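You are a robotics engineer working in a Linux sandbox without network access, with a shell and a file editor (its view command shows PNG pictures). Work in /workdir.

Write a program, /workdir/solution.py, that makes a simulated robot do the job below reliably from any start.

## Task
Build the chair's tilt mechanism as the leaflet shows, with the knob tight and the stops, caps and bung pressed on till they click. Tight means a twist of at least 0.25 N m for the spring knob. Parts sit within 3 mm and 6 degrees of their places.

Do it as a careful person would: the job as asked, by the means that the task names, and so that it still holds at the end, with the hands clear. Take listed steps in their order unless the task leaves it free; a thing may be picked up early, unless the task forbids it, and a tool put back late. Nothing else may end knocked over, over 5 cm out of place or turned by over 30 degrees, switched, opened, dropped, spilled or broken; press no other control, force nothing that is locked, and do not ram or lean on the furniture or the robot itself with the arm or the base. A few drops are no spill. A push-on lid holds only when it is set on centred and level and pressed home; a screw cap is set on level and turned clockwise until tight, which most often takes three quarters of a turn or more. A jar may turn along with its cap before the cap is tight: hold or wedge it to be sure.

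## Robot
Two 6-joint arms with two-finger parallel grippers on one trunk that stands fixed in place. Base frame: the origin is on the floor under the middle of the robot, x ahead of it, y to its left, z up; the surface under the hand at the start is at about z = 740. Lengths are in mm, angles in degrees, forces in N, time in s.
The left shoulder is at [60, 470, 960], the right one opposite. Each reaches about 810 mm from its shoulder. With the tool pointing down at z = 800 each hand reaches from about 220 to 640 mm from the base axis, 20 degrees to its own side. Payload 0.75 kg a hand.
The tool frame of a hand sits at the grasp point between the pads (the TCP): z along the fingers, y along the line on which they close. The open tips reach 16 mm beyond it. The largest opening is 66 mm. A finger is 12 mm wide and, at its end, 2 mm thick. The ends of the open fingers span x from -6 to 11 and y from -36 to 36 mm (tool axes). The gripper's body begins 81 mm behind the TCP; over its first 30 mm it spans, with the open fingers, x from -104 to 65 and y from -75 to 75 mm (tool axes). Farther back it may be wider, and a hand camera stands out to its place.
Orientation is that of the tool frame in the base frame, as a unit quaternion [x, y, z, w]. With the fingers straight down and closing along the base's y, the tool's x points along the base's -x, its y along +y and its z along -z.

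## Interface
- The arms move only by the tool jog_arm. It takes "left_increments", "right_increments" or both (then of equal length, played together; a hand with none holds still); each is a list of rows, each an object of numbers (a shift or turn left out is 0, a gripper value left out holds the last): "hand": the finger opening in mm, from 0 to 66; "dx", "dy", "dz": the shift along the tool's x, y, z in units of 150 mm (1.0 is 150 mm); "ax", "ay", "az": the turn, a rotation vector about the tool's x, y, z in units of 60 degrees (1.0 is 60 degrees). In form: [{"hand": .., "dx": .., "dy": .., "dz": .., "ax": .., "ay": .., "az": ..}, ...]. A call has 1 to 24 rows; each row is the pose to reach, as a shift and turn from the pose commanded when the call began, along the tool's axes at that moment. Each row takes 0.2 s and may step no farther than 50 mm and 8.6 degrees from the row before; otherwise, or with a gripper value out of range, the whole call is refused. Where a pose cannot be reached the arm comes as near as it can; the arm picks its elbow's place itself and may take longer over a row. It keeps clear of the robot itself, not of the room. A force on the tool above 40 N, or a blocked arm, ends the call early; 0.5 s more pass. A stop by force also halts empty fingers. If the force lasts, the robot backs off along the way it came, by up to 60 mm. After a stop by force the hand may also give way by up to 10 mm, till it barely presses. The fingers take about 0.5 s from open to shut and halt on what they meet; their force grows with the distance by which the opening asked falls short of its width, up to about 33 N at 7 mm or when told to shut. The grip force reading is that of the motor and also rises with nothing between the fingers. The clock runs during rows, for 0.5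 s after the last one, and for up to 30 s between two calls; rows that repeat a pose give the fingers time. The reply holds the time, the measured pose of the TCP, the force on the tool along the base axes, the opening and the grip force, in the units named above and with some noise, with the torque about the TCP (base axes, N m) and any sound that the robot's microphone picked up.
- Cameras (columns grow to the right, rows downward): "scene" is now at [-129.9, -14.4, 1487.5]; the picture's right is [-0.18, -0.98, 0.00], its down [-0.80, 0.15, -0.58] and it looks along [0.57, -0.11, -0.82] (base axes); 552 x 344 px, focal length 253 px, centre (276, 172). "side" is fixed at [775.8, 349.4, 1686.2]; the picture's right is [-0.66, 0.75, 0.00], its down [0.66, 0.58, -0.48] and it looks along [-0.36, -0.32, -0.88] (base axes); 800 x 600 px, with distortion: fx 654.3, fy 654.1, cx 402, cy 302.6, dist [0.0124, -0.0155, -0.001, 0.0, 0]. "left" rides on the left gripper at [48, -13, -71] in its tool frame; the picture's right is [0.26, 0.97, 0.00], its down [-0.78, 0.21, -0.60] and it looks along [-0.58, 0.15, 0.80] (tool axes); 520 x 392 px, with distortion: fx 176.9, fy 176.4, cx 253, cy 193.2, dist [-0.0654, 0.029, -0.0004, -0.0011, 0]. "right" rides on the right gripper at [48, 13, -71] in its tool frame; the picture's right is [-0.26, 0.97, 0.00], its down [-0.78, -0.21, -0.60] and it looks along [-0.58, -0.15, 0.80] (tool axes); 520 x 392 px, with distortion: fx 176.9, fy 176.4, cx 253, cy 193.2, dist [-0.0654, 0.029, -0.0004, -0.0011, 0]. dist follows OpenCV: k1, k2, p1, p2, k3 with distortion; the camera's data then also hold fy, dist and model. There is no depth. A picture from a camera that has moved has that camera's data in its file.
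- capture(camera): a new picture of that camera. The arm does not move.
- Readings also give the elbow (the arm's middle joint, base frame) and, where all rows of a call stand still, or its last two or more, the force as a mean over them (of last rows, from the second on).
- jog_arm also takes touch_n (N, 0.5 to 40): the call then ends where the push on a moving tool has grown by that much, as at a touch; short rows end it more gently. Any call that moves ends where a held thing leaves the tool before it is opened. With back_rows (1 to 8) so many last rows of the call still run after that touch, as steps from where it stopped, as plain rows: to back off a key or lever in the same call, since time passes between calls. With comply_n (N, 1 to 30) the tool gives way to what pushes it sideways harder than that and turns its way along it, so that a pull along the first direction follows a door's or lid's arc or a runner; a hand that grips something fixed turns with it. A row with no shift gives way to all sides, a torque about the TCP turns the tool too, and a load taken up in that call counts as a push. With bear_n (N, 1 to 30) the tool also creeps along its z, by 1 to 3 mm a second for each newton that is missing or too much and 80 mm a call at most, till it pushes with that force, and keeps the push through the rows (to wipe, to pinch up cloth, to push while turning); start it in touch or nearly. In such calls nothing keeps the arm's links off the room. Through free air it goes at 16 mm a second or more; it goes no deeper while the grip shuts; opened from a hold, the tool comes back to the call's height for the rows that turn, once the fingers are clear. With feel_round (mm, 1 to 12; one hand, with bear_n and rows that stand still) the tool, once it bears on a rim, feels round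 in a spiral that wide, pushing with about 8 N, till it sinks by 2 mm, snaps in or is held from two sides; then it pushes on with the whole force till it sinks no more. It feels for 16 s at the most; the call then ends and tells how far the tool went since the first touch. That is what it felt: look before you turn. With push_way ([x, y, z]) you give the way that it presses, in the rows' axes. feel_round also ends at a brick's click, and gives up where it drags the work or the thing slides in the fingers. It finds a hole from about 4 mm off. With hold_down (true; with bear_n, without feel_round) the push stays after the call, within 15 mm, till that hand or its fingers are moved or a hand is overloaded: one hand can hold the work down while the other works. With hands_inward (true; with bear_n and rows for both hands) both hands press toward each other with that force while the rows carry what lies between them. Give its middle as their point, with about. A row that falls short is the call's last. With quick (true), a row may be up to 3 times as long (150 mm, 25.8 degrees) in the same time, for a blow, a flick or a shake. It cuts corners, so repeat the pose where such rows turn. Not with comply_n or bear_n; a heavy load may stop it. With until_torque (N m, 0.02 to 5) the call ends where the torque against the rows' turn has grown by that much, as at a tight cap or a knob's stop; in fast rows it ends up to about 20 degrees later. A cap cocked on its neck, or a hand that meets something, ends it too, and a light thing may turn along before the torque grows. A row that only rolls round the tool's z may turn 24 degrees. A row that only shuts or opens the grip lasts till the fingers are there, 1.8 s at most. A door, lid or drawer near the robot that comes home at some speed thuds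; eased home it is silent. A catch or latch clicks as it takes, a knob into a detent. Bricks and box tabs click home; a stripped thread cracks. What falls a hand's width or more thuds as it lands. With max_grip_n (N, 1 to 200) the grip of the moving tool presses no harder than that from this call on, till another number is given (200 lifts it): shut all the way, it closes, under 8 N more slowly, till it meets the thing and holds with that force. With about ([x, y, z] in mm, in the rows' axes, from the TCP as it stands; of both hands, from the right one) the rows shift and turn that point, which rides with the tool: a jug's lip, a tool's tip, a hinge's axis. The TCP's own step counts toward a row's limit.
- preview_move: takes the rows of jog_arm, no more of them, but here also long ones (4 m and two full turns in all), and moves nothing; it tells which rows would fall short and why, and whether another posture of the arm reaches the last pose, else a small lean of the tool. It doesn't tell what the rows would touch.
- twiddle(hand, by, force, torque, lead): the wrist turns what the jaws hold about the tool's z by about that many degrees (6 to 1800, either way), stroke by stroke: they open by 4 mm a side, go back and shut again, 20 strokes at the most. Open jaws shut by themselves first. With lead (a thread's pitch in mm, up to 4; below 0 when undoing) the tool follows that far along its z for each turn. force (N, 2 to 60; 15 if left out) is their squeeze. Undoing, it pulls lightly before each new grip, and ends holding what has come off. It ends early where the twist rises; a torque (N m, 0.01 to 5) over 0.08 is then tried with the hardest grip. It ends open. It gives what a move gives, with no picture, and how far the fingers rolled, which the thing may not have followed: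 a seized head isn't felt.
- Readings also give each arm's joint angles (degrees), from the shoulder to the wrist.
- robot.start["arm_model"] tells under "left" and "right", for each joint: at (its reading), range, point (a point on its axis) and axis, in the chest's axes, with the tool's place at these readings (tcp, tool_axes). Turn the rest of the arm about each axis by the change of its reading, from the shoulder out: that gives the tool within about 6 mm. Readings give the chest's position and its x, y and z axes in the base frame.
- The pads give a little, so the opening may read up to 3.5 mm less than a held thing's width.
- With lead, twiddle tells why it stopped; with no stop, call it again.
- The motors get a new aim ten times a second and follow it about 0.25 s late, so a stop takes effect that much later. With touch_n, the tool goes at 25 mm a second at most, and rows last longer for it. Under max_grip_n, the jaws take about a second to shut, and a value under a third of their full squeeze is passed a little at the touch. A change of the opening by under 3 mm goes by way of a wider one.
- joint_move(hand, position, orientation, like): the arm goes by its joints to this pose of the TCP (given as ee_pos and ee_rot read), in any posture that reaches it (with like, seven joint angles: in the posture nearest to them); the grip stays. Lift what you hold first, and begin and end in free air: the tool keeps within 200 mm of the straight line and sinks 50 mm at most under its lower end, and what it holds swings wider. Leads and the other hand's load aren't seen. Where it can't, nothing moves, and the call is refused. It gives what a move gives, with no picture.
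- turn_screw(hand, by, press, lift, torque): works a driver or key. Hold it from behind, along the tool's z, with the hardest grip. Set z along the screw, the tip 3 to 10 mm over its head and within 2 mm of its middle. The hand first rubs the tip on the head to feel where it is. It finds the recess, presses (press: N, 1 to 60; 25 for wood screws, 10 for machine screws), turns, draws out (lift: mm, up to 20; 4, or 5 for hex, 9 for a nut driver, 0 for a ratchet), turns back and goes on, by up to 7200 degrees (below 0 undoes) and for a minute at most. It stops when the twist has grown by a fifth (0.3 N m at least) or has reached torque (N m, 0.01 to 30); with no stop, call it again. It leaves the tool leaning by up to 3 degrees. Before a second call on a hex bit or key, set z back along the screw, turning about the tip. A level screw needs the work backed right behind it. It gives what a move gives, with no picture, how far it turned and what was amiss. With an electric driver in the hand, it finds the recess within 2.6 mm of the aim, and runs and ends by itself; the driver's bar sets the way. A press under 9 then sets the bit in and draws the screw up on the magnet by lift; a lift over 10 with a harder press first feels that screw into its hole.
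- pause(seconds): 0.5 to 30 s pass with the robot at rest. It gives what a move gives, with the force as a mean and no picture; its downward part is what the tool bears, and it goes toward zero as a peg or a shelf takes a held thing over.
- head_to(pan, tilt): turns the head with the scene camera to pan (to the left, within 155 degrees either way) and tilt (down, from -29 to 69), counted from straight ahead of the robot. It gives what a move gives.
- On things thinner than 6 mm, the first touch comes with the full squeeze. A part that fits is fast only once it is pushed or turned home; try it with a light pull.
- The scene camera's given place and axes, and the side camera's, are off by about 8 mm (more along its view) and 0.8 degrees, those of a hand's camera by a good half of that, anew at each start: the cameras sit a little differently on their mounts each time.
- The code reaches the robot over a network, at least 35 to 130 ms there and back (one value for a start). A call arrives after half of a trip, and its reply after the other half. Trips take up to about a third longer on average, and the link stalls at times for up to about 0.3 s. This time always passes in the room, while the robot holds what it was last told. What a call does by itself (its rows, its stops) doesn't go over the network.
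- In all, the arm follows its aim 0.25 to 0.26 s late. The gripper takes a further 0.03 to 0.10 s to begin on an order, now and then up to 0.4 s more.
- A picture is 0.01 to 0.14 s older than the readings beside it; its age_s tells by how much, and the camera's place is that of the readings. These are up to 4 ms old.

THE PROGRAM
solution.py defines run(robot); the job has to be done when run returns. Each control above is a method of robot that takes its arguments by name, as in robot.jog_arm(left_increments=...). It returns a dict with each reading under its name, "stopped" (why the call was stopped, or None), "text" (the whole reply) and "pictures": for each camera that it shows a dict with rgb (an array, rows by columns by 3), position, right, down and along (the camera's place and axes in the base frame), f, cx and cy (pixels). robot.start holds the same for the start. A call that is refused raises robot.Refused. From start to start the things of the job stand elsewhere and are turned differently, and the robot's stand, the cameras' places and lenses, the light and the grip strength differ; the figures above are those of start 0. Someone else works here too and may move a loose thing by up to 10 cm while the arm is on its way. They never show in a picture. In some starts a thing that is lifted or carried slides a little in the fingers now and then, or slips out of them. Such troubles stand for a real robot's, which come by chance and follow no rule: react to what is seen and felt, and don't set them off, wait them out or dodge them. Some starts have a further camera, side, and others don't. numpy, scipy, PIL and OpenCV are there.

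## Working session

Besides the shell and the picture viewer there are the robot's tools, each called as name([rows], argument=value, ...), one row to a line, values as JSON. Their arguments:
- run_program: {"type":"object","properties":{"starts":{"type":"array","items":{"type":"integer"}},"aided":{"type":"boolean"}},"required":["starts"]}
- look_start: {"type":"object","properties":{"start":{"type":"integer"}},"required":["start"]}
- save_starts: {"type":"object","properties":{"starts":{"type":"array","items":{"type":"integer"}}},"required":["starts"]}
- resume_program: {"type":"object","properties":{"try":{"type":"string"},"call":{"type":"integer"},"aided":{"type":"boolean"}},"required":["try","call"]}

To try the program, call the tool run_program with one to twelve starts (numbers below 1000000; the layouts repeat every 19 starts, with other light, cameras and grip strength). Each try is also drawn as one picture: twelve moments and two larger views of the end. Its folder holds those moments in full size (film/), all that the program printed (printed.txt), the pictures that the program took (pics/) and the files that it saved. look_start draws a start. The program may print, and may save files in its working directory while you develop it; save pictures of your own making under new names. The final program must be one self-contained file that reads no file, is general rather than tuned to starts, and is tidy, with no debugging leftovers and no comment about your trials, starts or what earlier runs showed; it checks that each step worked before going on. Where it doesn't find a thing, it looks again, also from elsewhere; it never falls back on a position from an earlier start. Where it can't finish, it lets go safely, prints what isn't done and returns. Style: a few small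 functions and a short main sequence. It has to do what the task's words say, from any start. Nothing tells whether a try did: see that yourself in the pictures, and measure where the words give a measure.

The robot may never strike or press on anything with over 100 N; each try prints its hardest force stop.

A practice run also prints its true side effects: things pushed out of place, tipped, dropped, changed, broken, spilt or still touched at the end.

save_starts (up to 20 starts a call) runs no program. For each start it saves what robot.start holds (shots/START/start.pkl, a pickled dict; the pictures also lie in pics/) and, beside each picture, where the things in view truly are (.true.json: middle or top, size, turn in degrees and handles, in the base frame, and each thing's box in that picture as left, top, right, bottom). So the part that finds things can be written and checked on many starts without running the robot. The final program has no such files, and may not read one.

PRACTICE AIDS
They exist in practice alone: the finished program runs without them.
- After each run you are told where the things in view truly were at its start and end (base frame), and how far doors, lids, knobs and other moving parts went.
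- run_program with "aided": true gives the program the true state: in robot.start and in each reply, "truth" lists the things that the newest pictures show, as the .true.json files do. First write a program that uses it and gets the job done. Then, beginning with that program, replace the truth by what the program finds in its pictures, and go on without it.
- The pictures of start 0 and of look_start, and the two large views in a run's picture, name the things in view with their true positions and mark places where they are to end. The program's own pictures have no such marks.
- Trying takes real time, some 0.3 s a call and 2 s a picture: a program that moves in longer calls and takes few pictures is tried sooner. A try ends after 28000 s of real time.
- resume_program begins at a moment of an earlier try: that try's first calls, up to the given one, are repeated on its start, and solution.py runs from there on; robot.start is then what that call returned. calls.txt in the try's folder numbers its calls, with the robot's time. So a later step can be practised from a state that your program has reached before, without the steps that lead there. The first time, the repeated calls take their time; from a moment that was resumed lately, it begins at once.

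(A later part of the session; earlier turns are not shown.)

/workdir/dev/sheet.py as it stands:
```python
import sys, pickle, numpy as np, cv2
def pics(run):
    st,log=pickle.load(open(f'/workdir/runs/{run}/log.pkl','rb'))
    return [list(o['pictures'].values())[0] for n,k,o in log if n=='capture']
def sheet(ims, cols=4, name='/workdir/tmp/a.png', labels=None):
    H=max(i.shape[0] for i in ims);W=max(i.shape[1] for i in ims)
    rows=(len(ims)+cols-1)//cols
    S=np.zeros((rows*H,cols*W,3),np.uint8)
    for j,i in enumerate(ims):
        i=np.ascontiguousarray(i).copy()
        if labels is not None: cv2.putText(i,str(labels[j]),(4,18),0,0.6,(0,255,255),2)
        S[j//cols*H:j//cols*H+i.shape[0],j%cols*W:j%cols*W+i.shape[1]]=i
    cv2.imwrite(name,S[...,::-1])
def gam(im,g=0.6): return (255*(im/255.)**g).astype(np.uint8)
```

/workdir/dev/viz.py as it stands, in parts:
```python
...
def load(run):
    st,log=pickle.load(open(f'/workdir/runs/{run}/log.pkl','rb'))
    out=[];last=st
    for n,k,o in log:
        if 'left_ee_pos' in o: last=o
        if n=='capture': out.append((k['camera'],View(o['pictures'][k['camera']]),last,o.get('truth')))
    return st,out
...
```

```bash
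cd /workdir; cat runs/016_start15/out.txt | cut -c1-230 | sed 's/; the commanded pose is now the measured one//' | grep -v -e 'refine stop'
```

```text
['rocker', 'bush', 'bush', 'pin', 'lever', 'seat', 'spring', 'washer', 'stop', 'stop', 'stop', 'pin cap', 'lever cap', 'knob', 'bung']
===== stop left 6.506013606845687 [ -3.3   0.   19.5 180.    0.    0. ]
grasp stop off [-0.19  0.47 -0.53 -0.01  0.04 -0.3 ]
   gap 17.0 17.0 []
   plate [-0.35  0.85 -0.04 -0.28  0.95 -0.03] (129, 132) [0.2  0.17 0.17 0.16 0.2  0.12]
   plate [ 0.47 -0.37 -0.04  0.06  0.1  -0.07] (112, 125) [0.22 0.18 0.15 0.15 0.2  0.12]
     offered [ 0.32  0.21 11.3  -0.24  0.09  0.41] [-5.1, 9.7, 1.8] [] #110
     8 [ 1.55 -0.93  9.19 -0.23 -0.45 -0.05] [-4.3, 10.0, 2.5] [] #111
     5.5 [ 1.31 -0.31  6.56  0.05 -0.33 -0.07] [0.0, 1.8, 2.3] [] #112
     3 [ 0.94  0.2   2.97  0.1  -0.11 -0.09] [-2.5, 6.6, 3.0] ['heard: snap'] #113
   plate [-0.39  0.44 -0.03 -0.04  0.02  0.13] (109, 116) [0.19 0.19 0.14 0.14 0.14 0.12]
     seen [ 0.82 -0.03  3.2   0.15 -0.19 -0.21] [-2.5, 6.6, 3.0] ['heard: snap'] #114
TRUE stop [-379.92   -0.7    18.  ] 79.0 0 [752.0, 764.0] plate [388.0, -43.0, 786.0] -83.0
TRUE stop [-18.94 -72.23  10.  ] 105.0 0 [744.0, 756.0] plate [388.0, -43.0, 786.0] -83.0
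TRUE stop [-218.67   -0.35    6.  ] -37.0 0 [740.0, 752.0] plate [388.0, -43.0, 786.0] -83.0
CHECKPOINT 118 stop
===== stop left 6.914868480481653 [ -4.29   0.    19.17 179.83   0.     7.85]
grasp stop off [ 0.4  -0.01 -0.45  0.08  0.04 -0.13]
   gap 16.7 16.7 []
   plate [-0.66 -0.16  1.38  0.81 -0.49  0.09] (153, 166) [0.05 0.17 0.14 0.11 0.17 0.04]
   plate [ 0.39 -0.09 -0.17  0.04 -0.04  0.11] (143, 147) [0.06 0.19 0.16 0.1  0.19 0.04]
     offered [-0.84 -0.87  9.36 -0.22  0.22 -0.08] [3.1, -5.4, -3.3] [] #141
     8 [ 0.94  0.42  8.41  0.21 -0.26  0.15] [-2.4, 4.7, 1.7] [] #142
     5.5 [ 1.92  1.02  8.79  0.12 -0.28  0.17] [-7.2, 14.0, 1.7] [] #143
     3 [ 1.68  1.1   7.8   0.19 -0.35  0.16] [0.6, -0.3, 5.8] [] #144
     felt [ 1.12  0.51  1.95  0.07 -0.14  0.14] [-3.0, 3.8, -0.6] ['the left tool went since the first touch: [-0.2, 0.5, -5.3]', 'heard: snap', 'stopped in row 2 (left hand): it sank and bears again, or is held from two sides; th
   plate [ 0.09  0.13  0.12 -0.04 -0.07  0.11] (122, 124) [0.09 0.25 0.23 0.1  0.26 0.04]
     seen [ 0.99  0.32  2.35  0.05 -0.32  0.03] [-3.0, 3.8, -0.6] ['the left tool went since the first touch: [-0.2, 0.5, -5.3]', 'heard: snap', 'stopped in row 2 (left hand): it sank and bears again, or is held from two sides; th
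TRUE stop [-379.92   -0.7    18.  ] 79.0 0 [752.0, 764.0] plate [388.0, -43.0, 786.0] -83.0
TRUE stop [-18.94 -72.23  10.  ] 105.0 0 [744.0, 756.0] plate [388.0, -43.0, 786.0] -83.0
TRUE stop [ 19.38 -71.9   10.  ] 226.0 0 [744.0, 756.0] plate [388.0, -43.0, 786.0] -83.0
CHECKPOINT 150 stop
===== stop left 6.806528217333478 [   7.45   -4.3    16.31  -39.   -145.55  -10.45]
grasp stop off [-1.02  0.07 -0.54 -0.11 -0.14  0.34]
   gap 16.8 16.7 []
   plate [ 0.33 -0.08 -1.07 -0.45  0.22  0.1 ] (160, 185) [0.13 0.11 0.1  0.08 0.18 0.06]
   plate [-0.05 -0.32 -0.22  0.02 -0.19 -0.03] (152, 168) [0.07 0.1  0.09 0.06 0.09 0.05]
     offered [-0.87 -0.8  11.8  -0.01  0.14  0.04] [9.0, -8.5, -3.4] [] #174
     8 [ 0.41 -0.5   8.62  0.06  0.1   0.3 ] [-1.1, 0.5, 2.4] [] #175
     5.5 [ 0.12 -0.49  7.68 -0.07 -0.02  0.09] [-4.7, 4.0, 2.9] [] #176
     3 [ 0.17 -0.51  5.18 -0.05 -0.01  0.14] [-7.3, 7.5, 3.9] [] #177
     press 5 [ 0.08 -0.31  4.16 -0.05  0.22  0.32] [0.7, -1.0, 7.0] [] #178
     press 10 [ 0.7  -0.59  4.42 -0.08 -0.04  0.45] [4.4, -3.8, 11.8] [] #179
     press 15 [ 0.71 -0.59  4.41 -0.13 -0.05  0.32] [-0.2, -1.2, 18.1] [] #180
     press 20 [ 0.86 -0.73  4.43 -0.2  -0.02  0.32] [7.7, -7.4, 24.9] [] #181
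     press 25 [ 1.01 -0.85  4.52 -0.21 -0.03  0.32] [7.7, -5.8, 31.2] [] #182
   plate [-0.29 -0.18  0.18 -0.01 -0.02  0.01] (120, 133) [0.22 0.1  0.13 0.09 0.21 0.08]
     seen [ 0.62 -0.54  4.1  -0.35  0.14  0.58] [10.6, -9.3, -3.1] [] #184
TRUE stop [11.54 89.26 10.  ] 209.0 0 [744.0, 756.0] plate [387.0, -43.0, 786.0] -82.0
TRUE stop [-20.2  -71.89  10.  ] 104.0 0 [744.0, 756.0] plate [387.0, -43.0, 786.0] -82.0
TRUE stop [ 18.12 -72.23  10.  ] 225.0 0 [744.0, 756.0] plate [387.0, -43.0, 786.0] -82.0
CHECKPOINT 188 stop
===== rocker left 0.7560687223670473 [ -5.5  -51.    32.45 177.27   0.    31.26]
   refine rocker [ 2.2   0.58  0.36  0.98  0.47 -0.24] (437, 574) [0.07 0.07 0.27 0.09 0.17 0.06]
grasp rocker off [-0.39  1.12  0.15  0.07  0.    0.11]
   gap 35.5 35.5 []
   refine rocker [ 0.03 -0.2  -0.04 -0.03 -1.13  0.37] (254, 445) [0.09 0.07 0.23 0.13 0.2  0.09]
   plate [-1.44  0.31  0.53  0.35  0.47  0.34] (139, 141) [0.24 1.07 1.27 1.11 1.13 0.29]
   refine rocker [-0.04  0.04  0.08  0.14 -0.02  0.04] (253, 442) [0.09 0.06 0.2  0.12 0.21 0.09]
   plate [-0.01 -0.01 -0.23 -0.02 -0.   -0.05] (132, 140) [0.16 0.58 0.76 0.56 0.6  0.16]
     offered [ 0.31  0.87 79.05  0.02  0.04  0.31] [6.7, -9.5, -4.0] [] #213
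     76 [ 0.42 -0.08 76.41  0.13 -0.15  0.27] [4.9, -7.5, -3.2] [] #214
     73.5 [-0.93 -1.45 72.25 -0.23  0.    0.19] [-1.3, 1.7, -2.1] [] #215
     71 [ 1.02 -0.   72.83  0.05 -0.51  0.16] [-3.1, 4.3, -1.6] [] #216
     64.73958375995284 [ 0.28  0.41 65.47  0.13 -0.49  0.1 ] [1.1, -2.2, 0.4] [] #217
     56.64713578995874 [ 1.35  0.29 60.06  0.03 -0.59  0.12] [-2.7, 2.7, 0.9] [] #218
     48.554687819964634 [ 0.75  0.14 49.19  0.02 -0.48  0.21] [0.7, -1.3, -0.7] [] #219
     40.46223984997053 [ 1.61  0.08 41.51  0.07 -0.54  0.04] [0.0, -0.4, -0.8] [] #220
     32.369791879976425 [ 1.22  0.21 33.52  0.12 -0.46 -0.01] [0.2, -2.4, 0.6] [] #221
     24.27734390998232 [ 1.77  0.25 30.44  0.13 -0.59 -0.01] [-1.8, 2.9, 5.3] [] #222
     press 4 [ 1.63  0.27 30.33  0.14 -0.51 -0.01] [0.0, 0.0, 4.5] [] #223
     press 8 [ 1.2   0.02 29.52  0.14 -0.49 -0.02] [-2.3, 1.4, 7.7] [] #224
     16.184895939988216 [ 0.44 -0.21 16.28 -0.06  0.01  0.13] [-2.3, 1.4, -1.0] [] #226
     8.092447969994112 [ 0.97 -0.4   9.   -0.12 -0.17  0.14] [-0.5, 0.2, 0.9] [] #227
     0.0 [ 1.37 -0.09  4.62 -0.19 -0.34  0.06] [-1.0, 2.5, 8.0] [] #228
   refine rocker [-0.27 -0.08  0.37  0.79  0.86 -0.27] (299, 417) [0.09 0.06 0.19 0.13 0.19 0.07]
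   plate [ 0.98 -0.4   0.23 -0.03 -0.12 -0.06] (166, 172) [0.13 0.15 0.11 0.1  0.16 0.07]
     seen [ 0.27  0.67  4.51  0.49 -1.07  0.66] [-1.0, 2.5, 8.0] [] #229
TRUE rocker [ 0.12  8.06 41.  ] -1.0 0 [756.0, 806.0] plate [387.0, -43.0, 786.0] -82.0
CHECKPOINT 233 rocker
===== bush left 5.984655823515361 [  8.74   0.    29.86 155.88   0.   -90.  ]
   refine bush [ 3.08 -0.51  0.31  0.03 -0.   -1.15] (89, 97) [0.18 0.2  0.53 0.29 0.3  0.69]
grasp bush off [ 0.64 -0.58 -0.64  0.08 -0.13  0.15]
   gap 22.3 22.3 []
   refine bush [ 0.92  0.04 -1.53 -0.11  0.77  0.19] (54, 57) [0.23 0.19 0.8  0.65 1.07 0.54]
   plate [ 0.88 -0.93 -0.97  0.09 -0.28 -0.01] (139, 160) [0.06 0.2  0.17 0.12 0.17 0.04]
   refine bush [ 0.47 -0.28 -1.39  0.04 -0.19 -0.06] (60, 63) [0.18 0.16 0.51 0.65 0.84 0.53]
   plate [ 0.08  0.32 -0.32 -0.37  0.13 -0.01] (125, 146) [0.07 0.31 0.19 0.19 0.2  0.05]
     offered [-0.19  0.7  17.13  0.   -0.12 -0.21] [1.2, -2.1, 2.6] [] #259
     14 [-0.    0.03 14.44 -0.37  0.04 -0.01] [-6.0, 6.2, 3.1] [] #260
     11.5 [-0.08  0.29 14.37 -0.34  0.35  0.19] [-6.5, 10.8, 4.9] [] #261
     9 [-0.94  1.12 14.35 -0.15  0.56  0.21] [-7.7, 13.4, 5.3] [] #262
     felt [-2.77  3.14 12.56  0.09  1.21  0.18] [-0.2, 1.1, 0.5] ['the left tool went since the first touch: [2.3, -1.6, -1.6]', 'heard: snap', 'stopped in row 2 (left hand): it sank and bears again, or is held from two sides; the
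   refine bush [ 0.22 -0.15 -0.48 -0.12  0.15  0.22] (42, 46) [0.28 0.21 0.64 0.66 0.88 0.56]
   plate [ 1.95 -0.2   0.25  0.33  0.05 -0.03] (110, 133) [0.08 0.26 0.2  0.15 0.21 0.05]
     seen [-2.44  3.53 14.56 -0.13  1.01  0.51] [-0.2, 1.1, 0.5] ['the left tool went since the first touch: [2.3, -1.6, -1.6]', 'heard: snap', 'stopped in row 2 (left hand): it sank and bears again, or is held from two sides; the
TRUE bush [-56.41  -6.21  16.  ] 0.0 89 [744.0, 767.0] plate [387.0, -45.0, 786.0] -82.0
TRUE bush [210.03 -71.93  36.  ] 172.0 91 [764.0, 788.0] plate [387.0, -45.0, 786.0] -82.0
CHECKPOINT 268 bush
===== bush right 5.499298124537127 [  7.94   0.    30.59 159.66   0.   -83.11]
   refine bush [ 2.7   1.24  0.21 -0.03 -0.    0.33] (86, 96) [0.17 0.23 0.51 0.29 0.3  0.75]
grasp bush off [ 0.4   1.08 -0.04  0.12 -0.07 -0.21]
   gap 22.4 22.4 []
   refine bush [ 1.84  0.04 -1.03 -0.15  0.97  0.22] (57, 80) [0.25 0.16 0.89 0.64 1.09 0.57]
   plate [ 0.67  0.94  0.7  -0.19 -1.06 -0.25] (132, 152) [0.06 0.13 0.17 0.08 0.18 0.05]
   refine bush [-0.27 -0.1   1.87  0.02  3.05 -0.04] (71, 81) [0.2  0.18 0.57 0.65 0.73 0.58]
   plate [ 0.27 -0.1  -0.22 -0.01 -0.16 -0.02] (130, 146) [0.07 0.16 0.17 0.1  0.17 0.05]
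     offered [-0.73  0.08 17.2  -0.18  0.17  0.07] [-0.5, -1.3, -4.7] [] #286
     14 [-0.81 -0.29 14.12 -0.05 -0.07 -0.34] [-6.3, -4.4, 2.3] [] #287
     11.5 [-0.25 -0.37 11.89  0.03  0.07  0.03] [1.6, -0.3, -4.7] [] #288
     9 [-1.29 -0.36 11.05 -0.12  0.01 -0.07] [-5.4, -5.7, 3.7] [] #289
     press 4 [-0.2   0.55  8.58  0.07  0.02 -0.06] [0.8, -3.6, -1.1] [] #290
     press 7 [-0.44  1.03  7.27  0.15 -0.17 -0.14] [0.0, -4.4, -4.1] [] #291
     press 10 [-0.05  7.28 -0.01  0.94 -0.26 -0.21] [-1.5, -6.3, -5.4] [] #292
   refine bush [-0.33 -0.35 -0.09  0.06 -0.14 -0.1 ] (24, 26) [0.48 0.27 1.15 0.67 1.27 0.6 ]
   plate [-0.28  0.86 -1.25  0.18  0.17  0.29] (7, 98) [0.44 0.8  0.7  0.51 0.63 0.3 ]
     seen [ 1.14  8.59  0.53  0.9   0.01 -0.39] [-2.1, -0.7, -1.7] [] #294
TRUE bush [-55.63  -7.14  16.  ] 0.0 89 [744.0, 767.0] plate [382.0, -38.0, 786.0] -86.0
TRUE bush [70.62 -7.95 15.  ] 188.0 180 [744.0, 767.0] plate [382.0, -38.0, 786.0] -86.0
CHECKPOINT 298 bush
===== pin right 1.9909804753863656 [  6.31   0.    89.6  163.14   0.   -76.07]
   refine pin [ 3.14  2.29  0.11 -0.1   0.   -0.58] (215, 231) [0.05 0.12 0.36 0.24 0.3  0.07]
grasp pin off [-1.01 -0.04  0.67  0.06 -0.09  0.35]
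   gap 8.8 8.8 []
   refine pin [ 1.42 -0.19 -0.46  0.13  2.5  -0.16] (160, 181) [0.58 0.07 0.25 0.55 0.59 0.44]
   plate [-7.41 -3.11  0.24 -1.09 -0.79 -3.15] (116, 122) [0.23 0.28 0.57 0.31 0.41 0.26]
   refine pin [ 0.38  0.05 -0.39 -0.07  0.74  0.1 ] (169, 181) [0.54 0.07 0.16 0.56 0.56 0.43]
   plate [ 0.01 -0.    0.53 -0.04  0.01 -0.17] (122, 127) [0.2  0.45 0.52 0.42 0.38 0.28]
     offered [ -0.32   0.21 125.37   0.02   0.15   0.15] [3.2, 1.3, 1.4] [] #322
     122 [ -0.68   1.77 121.87  -0.2   -0.08  -0.43] [-4.2, -2.5, 2.8] [] #323
     119.5 [ -0.6    0.2  119.54  -0.08  -0.14  -0.29] [-3.6, -3.1, 1.2] [] #324
     117 [ -0.4   -0.32 117.02  -0.2    0.04  -0.19] [-1.2, -3.0, -4.0] [] #325
     109.13891638117279 [ -1.71  -0.2  109.47  -0.12   0.23  -0.17] [-4.8, -3.3, 1.8] [] #326
     101.26192832671953 [ -0.58   0.33 101.8   -0.18   0.2   -0.29] [-4.2, -4.2, 1.8] [] #327
     93.38494027226628 [-1.21  0.54 94.86 -0.01  0.28 -0.3 ] [-5.6, -3.8, 1.9] [] #328
     85.50795221781303 [-0.68  1.41 86.29  0.    0.32 -0.35] [-6.4, -4.1, 2.7] [] #329
     77.63096416335976 [-0.8   0.76 76.96 -0.21  0.2  -0.03] [-2.7, -0.7, 1.9] [] #330
     69.75397610890651 [-0.88  0.93 70.8  -0.14  0.18  0.01] [-4.4, -4.8, 2.3] [] #331
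     61.87698805445326 [-1.06  0.95 63.96 -0.23  0.21 -0.02] [-5.9, -5.6, 1.5] [] #332
     54.0 [-1.05  1.69 56.49 -0.14  0.25 -0.03] [-5.0, -4.2, 1.8] [] #333
   refine pin [ 0.22  0.23 -0.24 -0.16 -0.06  0.22] (73, 78) [0.63 0.13 0.59 0.58 1.11 0.46]
   plate [ 0.77 -1.5   0.61  0.75  0.54 -0.42] (121, 139) [0.07 0.26 0.16 0.16 0.17 0.05]
regrip 18.5
   refine pin [-0.92 -0.8   1.7  -0.3   1.32  0.41] (99, 113) [0.26 0.11 0.55 0.57 0.82 0.43]
   plate [-0.47  0.39 -0.27 -0.05 -0.01 -0.03] (132, 145) [0.09 0.16 0.32 0.13 0.32 0.08]
     50 [-1.51 -1.55 52.37  0.    0.33  0.13] [-5.3, -4.6, 2.1] [] #341
     44 [-1.71 -2.68 48.06 -0.28  0.41 -0.02] [-4.7, -5.2, 2.0] [] #342
     felt [-0.48 -2.08 -6.8  -0.31  0.78 -0.46] [0.6, 0.4, 1.1] ['the right tool went since the first touch: [-1.1, 12.2, 0.5]', 'stopped in row 2 (right hand): it sank and bears again, or is held from two sides; the commanded pos
     press 4 [-0.54 -1.81 -7.08 -0.29  0.84 -0.54] [2.2, -3.5, 1.4] [] #344
     press 7 [ 0.59 -1.54 -8.14 -0.17  0.57 -0.38] [2.1, -5.7, -0.3] [] #345
     press 10 [ 0.79 -2.7  -8.91 -0.59  0.53 -0.65] [1.5, -9.4, -4.4] [] #346
     press 13 [  2.22   0.14 -13.63  -0.46   0.51  -0.74] [-0.3, -9.8, -2.9] [] #347
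   refine pin [ 1.26 -0.18  0.49  0.03  0.33 -0.05] (11, 16) [0.73 0.39 1.22 0.69 1.43 0.68]
   plate [-0.01 -1.04  0.5  -0.2   0.04 -0.02] (39, 92) [1.18 1.   0.27 0.59 0.33 0.29]
     seen [  1.84   0.39 -14.38  -0.15   0.59  -0.62] [-3.4, -3.3, -0.1] [] #349
TRUE pin [ -6.75 -10.55  29.  ] 34.0 90 [760.0, 779.0] plate [381.0, -32.0, 786.0] -86.0
CHECKPOINT 353 pin
```

```bash
cd /workdir; python - <<'E'
import sys; sys.path.insert(0,'lib')
from dbg import *
st,log,base=pickle.load(open('runs/016_start15/log.pkl','rb'))
for i,(n,k,o) in enumerate(log):
    h=[l for l in o['text'].split('\n') if 'heard' in l]
    if h: print(i+base+1,n,h)
E
python show.py 016_start15; python show.py 016_start15 234,246,253,263,283,293 3 60,230,170,370
```

```text
113 jog_arm ['heard: snap']
145 jog_arm ['heard: snap']
263 jog_arm ['heard: snap']
[(87, 's'), (90, 'l*'), (105, 'l*'), (108, 'l*'), (113, 'l*'), (117, 'l*'), (119, 'l*'), (130, 'l*'), (135, 'l*'), (145, 'l*'), (149, 'l*'), (152, 'l*'), (162, 'l*'), (168, 'l*'), (183, 'l*'), (187, 'l*'), (191, 'l*'), (202, 'l*'), (207, 'l*'), (228, 'l*'), (232, 'l*'), (234, 'l*'), (248, 'l*'), (253, 'l*'), (263, 'l*'), (267, 'l*'), (270, 'r*'), (281, 'r*'), (284, 'r*'), (293, 'r*'), (297, 'r*'), (299, 'r*'), (314, 'r*'), (318, 'r*'), (333, 'r*'), (339, 'r*'), (348, 'r*'), (352, 'r*')]Traceback (most recent call last):
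  File "/workdir/show.py", line 13, in <module>
    v=View(list(log[i][2]['pictures'].values())[0]);im=cv2.resize((255*(v.rgb/255)**.7).astype(np.uint8),None,fx=z,fy=z,interpolation=cv2.INTER_CUBIC)
           ~~~~~~~~~~~~~~~~~~~~~~~~~~~~~~~~~~~~^^^
IndexError: list index out of range
```

```bash
cd /workdir; ls; wc -l lib/*.py; cat build.py; cat show.py
```

```text
build.py
dev
lib
pics
runs
shots
show.py
solution.py
start0
tmp
   22 lib/aid.py
  244 lib/arm.py
   59 lib/dbg.py
  135 lib/edge.py
  189 lib/geo.py
  139 lib/hands.py
  123 lib/parts.py
   64 lib/plan.py
  100 lib/skills.py
   20 lib/t_fr.py
   29 lib/t_kp.py
    9 lib/t_kp2.py
   20 lib/t_kp3.py
   12 lib/t_mount.py
   22 lib/t_plan.py
   50 lib/world.py
   53 lib/x1.py
   38 lib/x2.py
   28 lib/x3.py
   60 lib/x4.py
  152 lib/x5.py
   51 lib/x6.py
   90 lib/x7.py
 1709 total
import sys, re, base64, zlib
mods = [a for a in sys.argv[1:] if ':' not in a]
res = [a for a in sys.argv[1:] if ':' in a]
imports, body = [], []
for m in mods:
    lines = open(f'/workdir/lib/{m}.py').read().split('\n')
    keep = []
    for l in lines:
        if re.match(r'from \w+ import \*', l): continue
        if re.match(r'(import |from \S+ import )', l):
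            if l not in imports: imports.append(l)
        elif l == 'RESUME = None' and res:
            run, call = res[0].split(':')
            keep.append('RESUME = %r' % base64.b64encode(zlib.compress(open(f'/workdir/runs/{run}/state_{call}.pkl', 'rb').read())).decode())
        else: keep.append(l)
    body.append('\n'.join(keep).strip('\n'))
open('/workdir/solution.py', 'w').write('\n'.join(sorted(imports, key=lambda l: (l.startswith('from'), l))) + '\n\n' + '\n\n\n'.join(body) + '\n')
import sys;sys.path.insert(0,'/workdir/lib');sys.path.append('/workdir/dev')
from dbg import *
from sheet import sheet
run=sys.argv[1];st,log,*base=pickle.load(open(f'/workdir/runs/{run}/log.pkl','rb'));log=[('',)]*(base[0] if base else 0)+log;notes=pickle.load(open(f'/workdir/runs/{run}/notes.pkl','rb'))
N={}
for n in notes: N[n[0]]=n
idx=[i for i,l in enumerate(log) if l[0]=='capture']
if len(sys.argv)<3: print([(i,log[i][1]['camera'][0]+('*' if i in N else '')) for i in idx]);sys.exit()
sel=[int(a) for a in sys.argv[2].split(',')];z=int(sys.argv[3]) if len(sys.argv)>3 else 2
crop=[int(a) for a in sys.argv[4].split(',')] if len(sys.argv)>4 else (0,260,60,460)
ims=[]
for i in sel:
    v=View(list(log[i][2]['pictures'].values())[0]);im=cv2.resize((255*(v.rgb/255)**.7).astype(np.uint8),None,fx=z,fy=z,interpolation=cv2.INTER_CUBIC)
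    if i in N:
        _,h,mount,gap,B=N[i];B=[(MODELS[n] if isinstance(n,str) else n,T) for n,T in B];F=[(FINGERS[s],inv(mount)@pose(Y*s*gap/2)) for s in(-1,1)]
        for k,b in enumerate(B):
            P=outline(v,b,F+B[:k]+B[k+1:],2,False)[0]
            for p in v.pixels(apply(b[1],P)): cv2.circle(im,tuple(np.round(((p+.5)*z-.5)*16).astype(int)),11,[(0,255,0),(255,0,255),(0,255,255)][min(k,2)],-1,cv2.LINE_AA,4)
    ims.append(im[crop[0]*z:crop[1]*z,crop[2]*z:crop[3]*z])
sheet(ims,max(1,min(len(ims),1700//ims[0].shape[1])),labels=sel)
```

```bash
cd /workdir; cat lib/geo.py lib/edge.py
```

```text
import cv2
import numpy as np
from scipy.spatial import ConvexHull
from scipy.spatial.transform import Rotation

X, Y, Z = np.eye(3)


def unit(v):
    v = np.asarray(v, float)
    return v / np.maximum(np.linalg.norm(v, axis=-1, keepdims=True), 1e-12)


def pose(p=(0, 0, 0), R=None):
    T = np.eye(4)
    T[:3, 3] = p
    if R is not None:
        T[:3, :3] = R
    return T


def turn(axis, degrees):
    return Rotation.from_rotvec(unit(axis) * np.radians(degrees)).as_matrix()


def inv(T):
    return pose(-T[:3, :3].T @ T[:3, 3], T[:3, :3].T)


def apply(T, points):
    return np.asarray(points, float) @ T[:3, :3].T + T[:3, 3]


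def to_pose(v):
    """Pose from a shift in mm and a rotation vector in degrees."""
    return pose(v[:3], Rotation.from_rotvec(v[3:6], degrees=True).as_matrix())


def to_vector(T):
    return np.r_[T[:3, 3], Rotation.from_matrix(T[:3, :3]).as_rotvec(degrees=True)]


def frame(z, x=None):
    """Axes with the given z, and x as near as possible to the given one."""
    z = unit(z)
    if x is None:
        x = X if abs(z[0]) < 0.8 else Y
    y = unit(np.cross(z, x))
    return np.column_stack([np.cross(y, z), y, z])


def dots(a, b, step):
    """Points and tangents along a straight edge."""
    n = max(2, int(round(np.linalg.norm(b - a) / step)))
    return np.c_[a + np.outer((np.arange(n) + 0.5) / n, b - a), np.tile(unit(b - a), (n, 1))]


class Block:
    """A convex body with flat faces. Without paint it is a hole."""

    def __init__(self, corners, paint):
        self.place, self.paint, self.corners = np.eye(4), paint, np.array(corners, float)
        self.planes = np.unique(ConvexHull(self.corners).equations.round(7) + 0.0, axis=0)
        on = np.abs(self.corners @ self.planes[:, :3].T + self.planes[:, 3]) < 1e-4
        self.sides = [(self.corners[i], self.corners[j])
                      for i in range(len(on)) for j in range(i) if (on[i] & on[j]).sum() > 1]

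    def span(self, eye, rays):
        """Where each ray enters and leaves, and the numbers of the faces there."""
        slope = rays @ self.planes[:, :3].T
        t = -(self.planes[:, :3] @ eye + self.planes[:, 3]) / np.where(slope == 0, 1e-9, slope)
        near, far = np.where(slope < 0, t, -np.inf), np.where(slope >= 0, t, np.inf)
        return near.max(1), far.min(1), near.argmax(1), far.argmin(1)

    def edges(self, eye, step):
        return np.vstack([dots(a, b, step) for a, b in self.sides])

    def distance(self, points):
        return (points @ self.planes[:, :3].T + self.planes[:, 3]).max(1)


class Rod:
    """A cylinder or a blunt cone along an axis. Without paint it is a hole."""

    def __init__(self, radius, start, end, paint, at=(0, 0, 0), axis=Z):
        self.place = pose(np.add(at, axis * start), frame(axis * np.sign(end - start)))
        self.paint, self.radii, self.length = paint, np.broadcast_to(radius, 2), abs(end - start)
        self.taper = (self.radii[1] - self.radii[0]) / self.length
        self.corners = np.array([(r * np.cos(a), r * np.sin(a), z) for r, z in zip(self.radii, (0, self.length))
                                 for a in np.arange(8) * np.pi / 4])

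    def span(self, eye, rays):
        dz = np.where(rays[:, 2] == 0, 1e-9, rays[:, 2])
        flat = np.sort(np.c_[-eye[2] / dz, (self.length - eye[2]) / dz], axis=1)
        r, dr = self.radii[0] + self.taper * eye[2], self.taper * dz
        A, B = (rays[:, :2] ** 2).sum(1) - dr * dr + 1e-12, rays[:, :2] @ eye[:2] - r * dr
        root = np.sqrt(np.maximum(B * B - A * (eye[:2] @ eye[:2] - r * r), 0))
        a, b = (-B - root) / A, (-B + root) / A
        a, b = np.where((A < 0) & (dr < 0), -np.inf, a), np.where((A < 0) & (dr > 0), np.inf, b)
        return np.maximum(a, flat[:, 0]), np.minimum(b, flat[:, 1]), 1 * (a > flat[:, 0]), 1 * (b < flat[:, 1])

    def edges(self, eye, step):
        out = []
        for r, z in zip(self.radii, (0, self.length)):
            a = np.linspace(0, 2 * np.pi, max(12, int(round(6.3 * r / step))), endpoint=False)
            out.append(np.c_[r * np.cos(a), r * np.sin(a), 0 * a + z, -np.sin(a), np.cos(a), 0 * a])
        wide = np.arccos(np.clip((self.radii[0] + self.taper * eye[2]) / max(np.hypot(*eye[:2]), 1e-6), -1, 1))
        for a in np.arctan2(eye[1], eye[0]) + np.array([-wide, wide]):
            side = np.array([np.cos(a), np.sin(a), 0])
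            out.append(dots(side * self.radii[0], side * self.radii[1] + Z * self.length, step))
        return np.vstack(out)

    def distance(self, points):
        z = points[:, 2]
        return np.maximum(np.hypot(points[:, 0], points[:, 1]) - self.radii.max(), np.maximum(-z, z - self.length))


def clearance(points, body):
    """The least distance of the points from a body, which is a list of solids with its pose."""
    solids, T = body
    points = apply(inv(T), points)
    size = np.vstack([apply(s.place, s.corners) for s in solids])
    points = points[np.all((points > size.min(0) - 25) & (points < size.max(0) + 25), axis=1)]
    return min(s.distance(apply(inv(s.place), points)).min(initial=25) for s in solids if s.paint is not None)


def box(xs, ys, zs, paint):
    return Block([(x, y, z) for x in xs for y in ys for z in zs], paint)


def cast(bodies, rays):
    """Distance, paint and face that each ray from the origin meets first.

    A body is a list of solids with its pose; its holes go through that body alone.
    """
    depth, paint, face = np.full(len(rays), np.inf), np.full(len(rays), "", "U8"), np.full(len(rays), -1)
    count = 0
    for solids, T in bodies:
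        spans = []
        for s in solids:
            back = inv(T @ s.place)
            spans.append(s.span(back[:3, 3], rays @ back[:3, :3].T))
        holes = [span for s, span in zip(solids, spans) if s.paint is None]
        for s, (near, far, side, _) in zip(solids, spans):
            count += 1000
            if s.paint is None:
                continue
            for k, (a, b, _, wall) in enumerate(holes):
                inside = (a <= near + 1e-6) & (near < b)
                near, side = np.where(inside, b, near), np.where(inside, 20 * (k + 1) + wall, side)
            hit = (near < far - 1e-5) & (far > 0) & (near < depth)
            depth[hit], paint[hit], face[hit] = near[hit], s.paint, count + side[hit]
    return depth, paint, face


class View:
    """One picture with its lens; points are in the camera's frame."""

    def __init__(self, picture):
        self.f = np.array([picture["f"], picture.get("fy", picture["f"])])
        self.centre = np.array([picture["cx"], picture["cy"]])
        self.dist = np.array(picture.get("dist", np.zeros(5)), float)
        axes = np.column_stack([picture[k] for k in ("right", "down", "along")])
        self.place = pose(picture["position"], Rotation.from_matrix(axes).as_matrix())
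        self.rgb, self.maps = picture["rgb"].astype(np.float32), {}

    def _bend(self, q):
        k1, k2, p1, p2, k3 = self.dist
        x, y = q[..., 0], q[..., 1]
        r = np.minimum(x * x + y * y, 6.0)
        g = 1 + r * (k1 + r * (k2 + r * k3))
        return np.stack([x * g + 2 * p1 * x * y + p2 * (r + 2 * x * x),
                         y * g + 2 * p2 * x * y + p1 * (r + 2 * y * y)], -1)

    def pixels(self, points):
        return self._bend(points[..., :2] / np.maximum(points[..., 2:], 1e-3)) * self.f + self.centre

    def rays(self, pixels):
        goal = (np.asarray(pixels, float) - self.centre) / self.f
        q = goal.copy()
        for _ in range(12):
            q += 0.85 * (goal - self._bend(q))
        return unit(np.concatenate([q, np.ones(q.shape[:-1] + (1,))], -1))

    def inside(self, pixels, margin=3):
        h, w = self.rgb.shape[:2]
        return np.all((pixels > margin) & (pixels < (w - 1 - margin, h - 1 - margin)), axis=-1)


from geo import *

HUES = {"yellow": (0.16, -1.0), "red": (1.1, -0.08), "blue": (-0.35, 0.5), "orange": (0.83, -0.66),
        "green": (-0.65, -0.34), "brass": (0.2, -0.75)}


def look_of(view, paint):
    """A map that is high where the picture has this paint."""
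    if paint not in view.maps:
        if "rgb" not in view.maps:
            small = view.rgb[::4, ::4].reshape(-1, 3) + 4
            grey = small[(np.ptp(np.log(small), axis=1) < 0.3) & (small.mean(1) > 70)]
            white = np.median(grey / grey[:, 1:2], axis=0) if len(grey) > 200 else np.ones(3)
            view.maps["rgb"] = np.log(cv2.GaussianBlur(view.rgb, (0, 0), 0.6) / white + 8).astype(np.float32)
        r, g, b = cv2.split(view.maps["rgb"])
        tint = np.hypot(r - g, b - g)
        if paint == "":
            out = 0 * g
        elif paint in ("dark", "finger"):
            out = -np.maximum(g, r)
        elif paint in ("steel", "white"):
            out = 0.5 * b - 1.5 * tint
        else:
            along = unit(HUES[paint])
            u, v = (r - g) * along[0] + (b - g) * along[1], (r - g) * along[1] - (b - g) * along[0]
            out = np.clip(u - np.abs(v), 0, 1.5)
        view.maps[paint] = out.astype(np.float32)
    return view.maps[paint]


def sample(image, pixels):
    p = pixels.astype(np.float32)
    return cv2.remap(image, p[..., 0], p[..., 1], cv2.INTER_LINEAR, borderMode=cv2.BORDER_REPLICATE)


def outline(view, body, others=(), step=2.5, creases=False):
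    """The body's visible edges between unlike paints: points in its own frame, normals, paints."""
    solids, T = body
    rows = []
    for s in solids:
        e = s.edges(inv(T @ s.place)[:3, 3], step)
        rows.append(np.c_[apply(s.place, e[:, :3]), e[:, 3:] @ s.place[:3, :3].T])
    rows = np.vstack(rows)
    P = apply(T, rows[:, :3])
    uv = view.pixels(P)
    keep = (P[:, 2] > 15) & view.inside(uv, 4)
    rows, P, uv = rows[keep], P[keep], uv[keep]
    along = unit(view.pixels(P + 0.05 * rows[:, 3:] @ T[:3, :3].T) - uv)
    normal = np.c_[along[:, 1], -along[:, 0]]
    offsets = np.array([-2.0, -0.15, 0.15, 2.0])[:, None, None]
    depth, paint, face = (a.reshape(4, -1) for a in
                          cast([body, *others], view.rays(uv + offsets * normal).reshape(-1, 3)))
    far = np.linalg.norm(P, axis=1)
    keep = (depth[1:3].max(0) > far - 1.0) & (np.abs(depth[1:3].min(0) - far) < 4)
    keep &= (paint[1] != paint[2]) | (creases & (face[1] != face[2]))
    keep &= (paint[0] == paint[1]) & (paint[2] == paint[3]) & ~np.any(paint == "veil", axis=0)
    return rows[keep, :3], normal[keep], paint[1, keep], paint[2, keep]


def contrast(view, pixels, behind, ahead):
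    """For rows of pixels across edges: how much more each looks like the paint behind than the one ahead."""
    out = np.zeros(pixels.shape[:2], np.float32)
    for paints, sign in ((behind, 1), (ahead, -1)):
        for paint in set(paints):
            out[paints == paint] += sign * sample(look_of(view, paint), pixels[paints == paint])
    return out


def find_edges(view, uv, normal, behind, ahead, reach):
    """How far along its normal each edge lies in the picture, and how clear it is."""
    s = np.arange(-reach - 2, reach + 2.1, 0.5)
    pixels = uv[:, None] + s[:, None] * normal[:, None]
    level = contrast(view, pixels, behind, ahead)
    fall = level[:, 2:-6] - level[:, 6:-2]
    same = behind == ahead
    if same.any():
        level = sample(look_of(view, "dark"), pixels[same])
        fall[same] = np.abs(level[:, 2:-6] - level[:, 6:-2])
    best = (np.sqrt(np.maximum(fall, 0)) * np.exp(-0.5 * (s[4:-4] / (1.2 * reach)) ** 2)).argmax(1)
    rows = np.arange(len(uv))
    shift = s[4:-4][best]
    for _ in range(2):
        colours = sample(view.rgb, uv[:, None] + (shift[:, None] + np.arange(-4, 5) * 0.4)[..., None] * normal[:, None])
        jump = colours[:, 0] - colours[:, -1]
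        share = np.einsum("nsc,nc->ns", colours - colours[:, -1:], jump) / ((jump ** 2).sum(1)[:, None] + 1e-6)
        shift = shift + np.clip((np.clip(share, -0.2, 1.2).sum(1) - 4.5) * 0.4, -0.6, 0.6)
    clear = np.clip((fall[rows, best] - 0.06) / 0.2, 0, 1) * np.clip(np.linalg.norm(jump, axis=1) / 25, 0, 1)
    return shift, clear


def fit(scenes, spread, reaches=(8, 5, 3, 2), start=None, step=2.5, creases=False):
    """Moves models onto their edges in pictures.

    A scene is (view, solids, pose in the camera as a function of the unknowns, other bodies
    as such a function). The unknowns are expected at zero within their spread. Returns them,
    their covariance, and for each scene the count of edge points that fit and of all.
    """
    spread = np.asarray(spread, float)
    x = np.zeros(len(spread)) if start is None else np.array(start, float)
    for reach in reaches:
        found = []
        for view, solids, where, others in scenes:
            P, normal, behind, ahead = outline(view, (solids, where(x)), others(x), step, creases)
            uv = view.pixels(apply(where(x), P))
            shift, clear = find_edges(view, uv, normal, behind, ahead, reach) if len(P) else (uv[:, 0], uv[:, 0])
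            found.append((view, where, P, normal, uv + shift[:, None] * normal, clear))

        def misses(x):
            return np.concatenate([((view.pixels(apply(where(x), P)) - goal) * normal).sum(1)
                                   for view, where, P, normal, goal, _ in found])

        clear = np.concatenate([f[-1] for f in found])
        r = misses(x)
        J = np.column_stack([(misses(x + d) - r) / 0.01 for d in 0.01 * np.eye(len(x))])
        for scale in np.geomspace(reach, max(0.45, reach / 6), 6):
            w = clear / (1 + (r / scale) ** 2) ** 2 / max(0.7, scale) ** 2
            information = J.T @ (w[:, None] * J) + np.diag(spread ** -2)
            x = x - np.linalg.solve(information, J.T @ (w * r) + x / spread ** 2)
            r = misses(x)
    good = np.split((np.abs(r) < 1) & (clear > 0.2), np.cumsum([len(f[2]) for f in found])[:-1])
    return x, np.linalg.inv(information), [(int(g.sum()), len(g)) for g in good]


def scan(view, body, others, moves, width=2.0, step=3.0):
    """How well the body's outline suits the picture after each of these moves (poses in the camera)."""
    P, normal, behind, ahead = outline(view, body, others, step)
    if len(P) < 8:
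        return np.zeros(len(moves))
    uv = view.pixels(np.einsum("mij,nj->nmi", moves[:, :3, :3], P) + moves[:, :3, 3])
    fall = sum(s * contrast(view, uv - s * width * normal[:, None], behind, ahead) for s in (1, -1))
    return np.tanh(fall / 0.6).mean(0)


def grid(*axes):
    return np.stack(np.meshgrid(*axes, indexing="ij"), -1).reshape(-1, len(axes))
```

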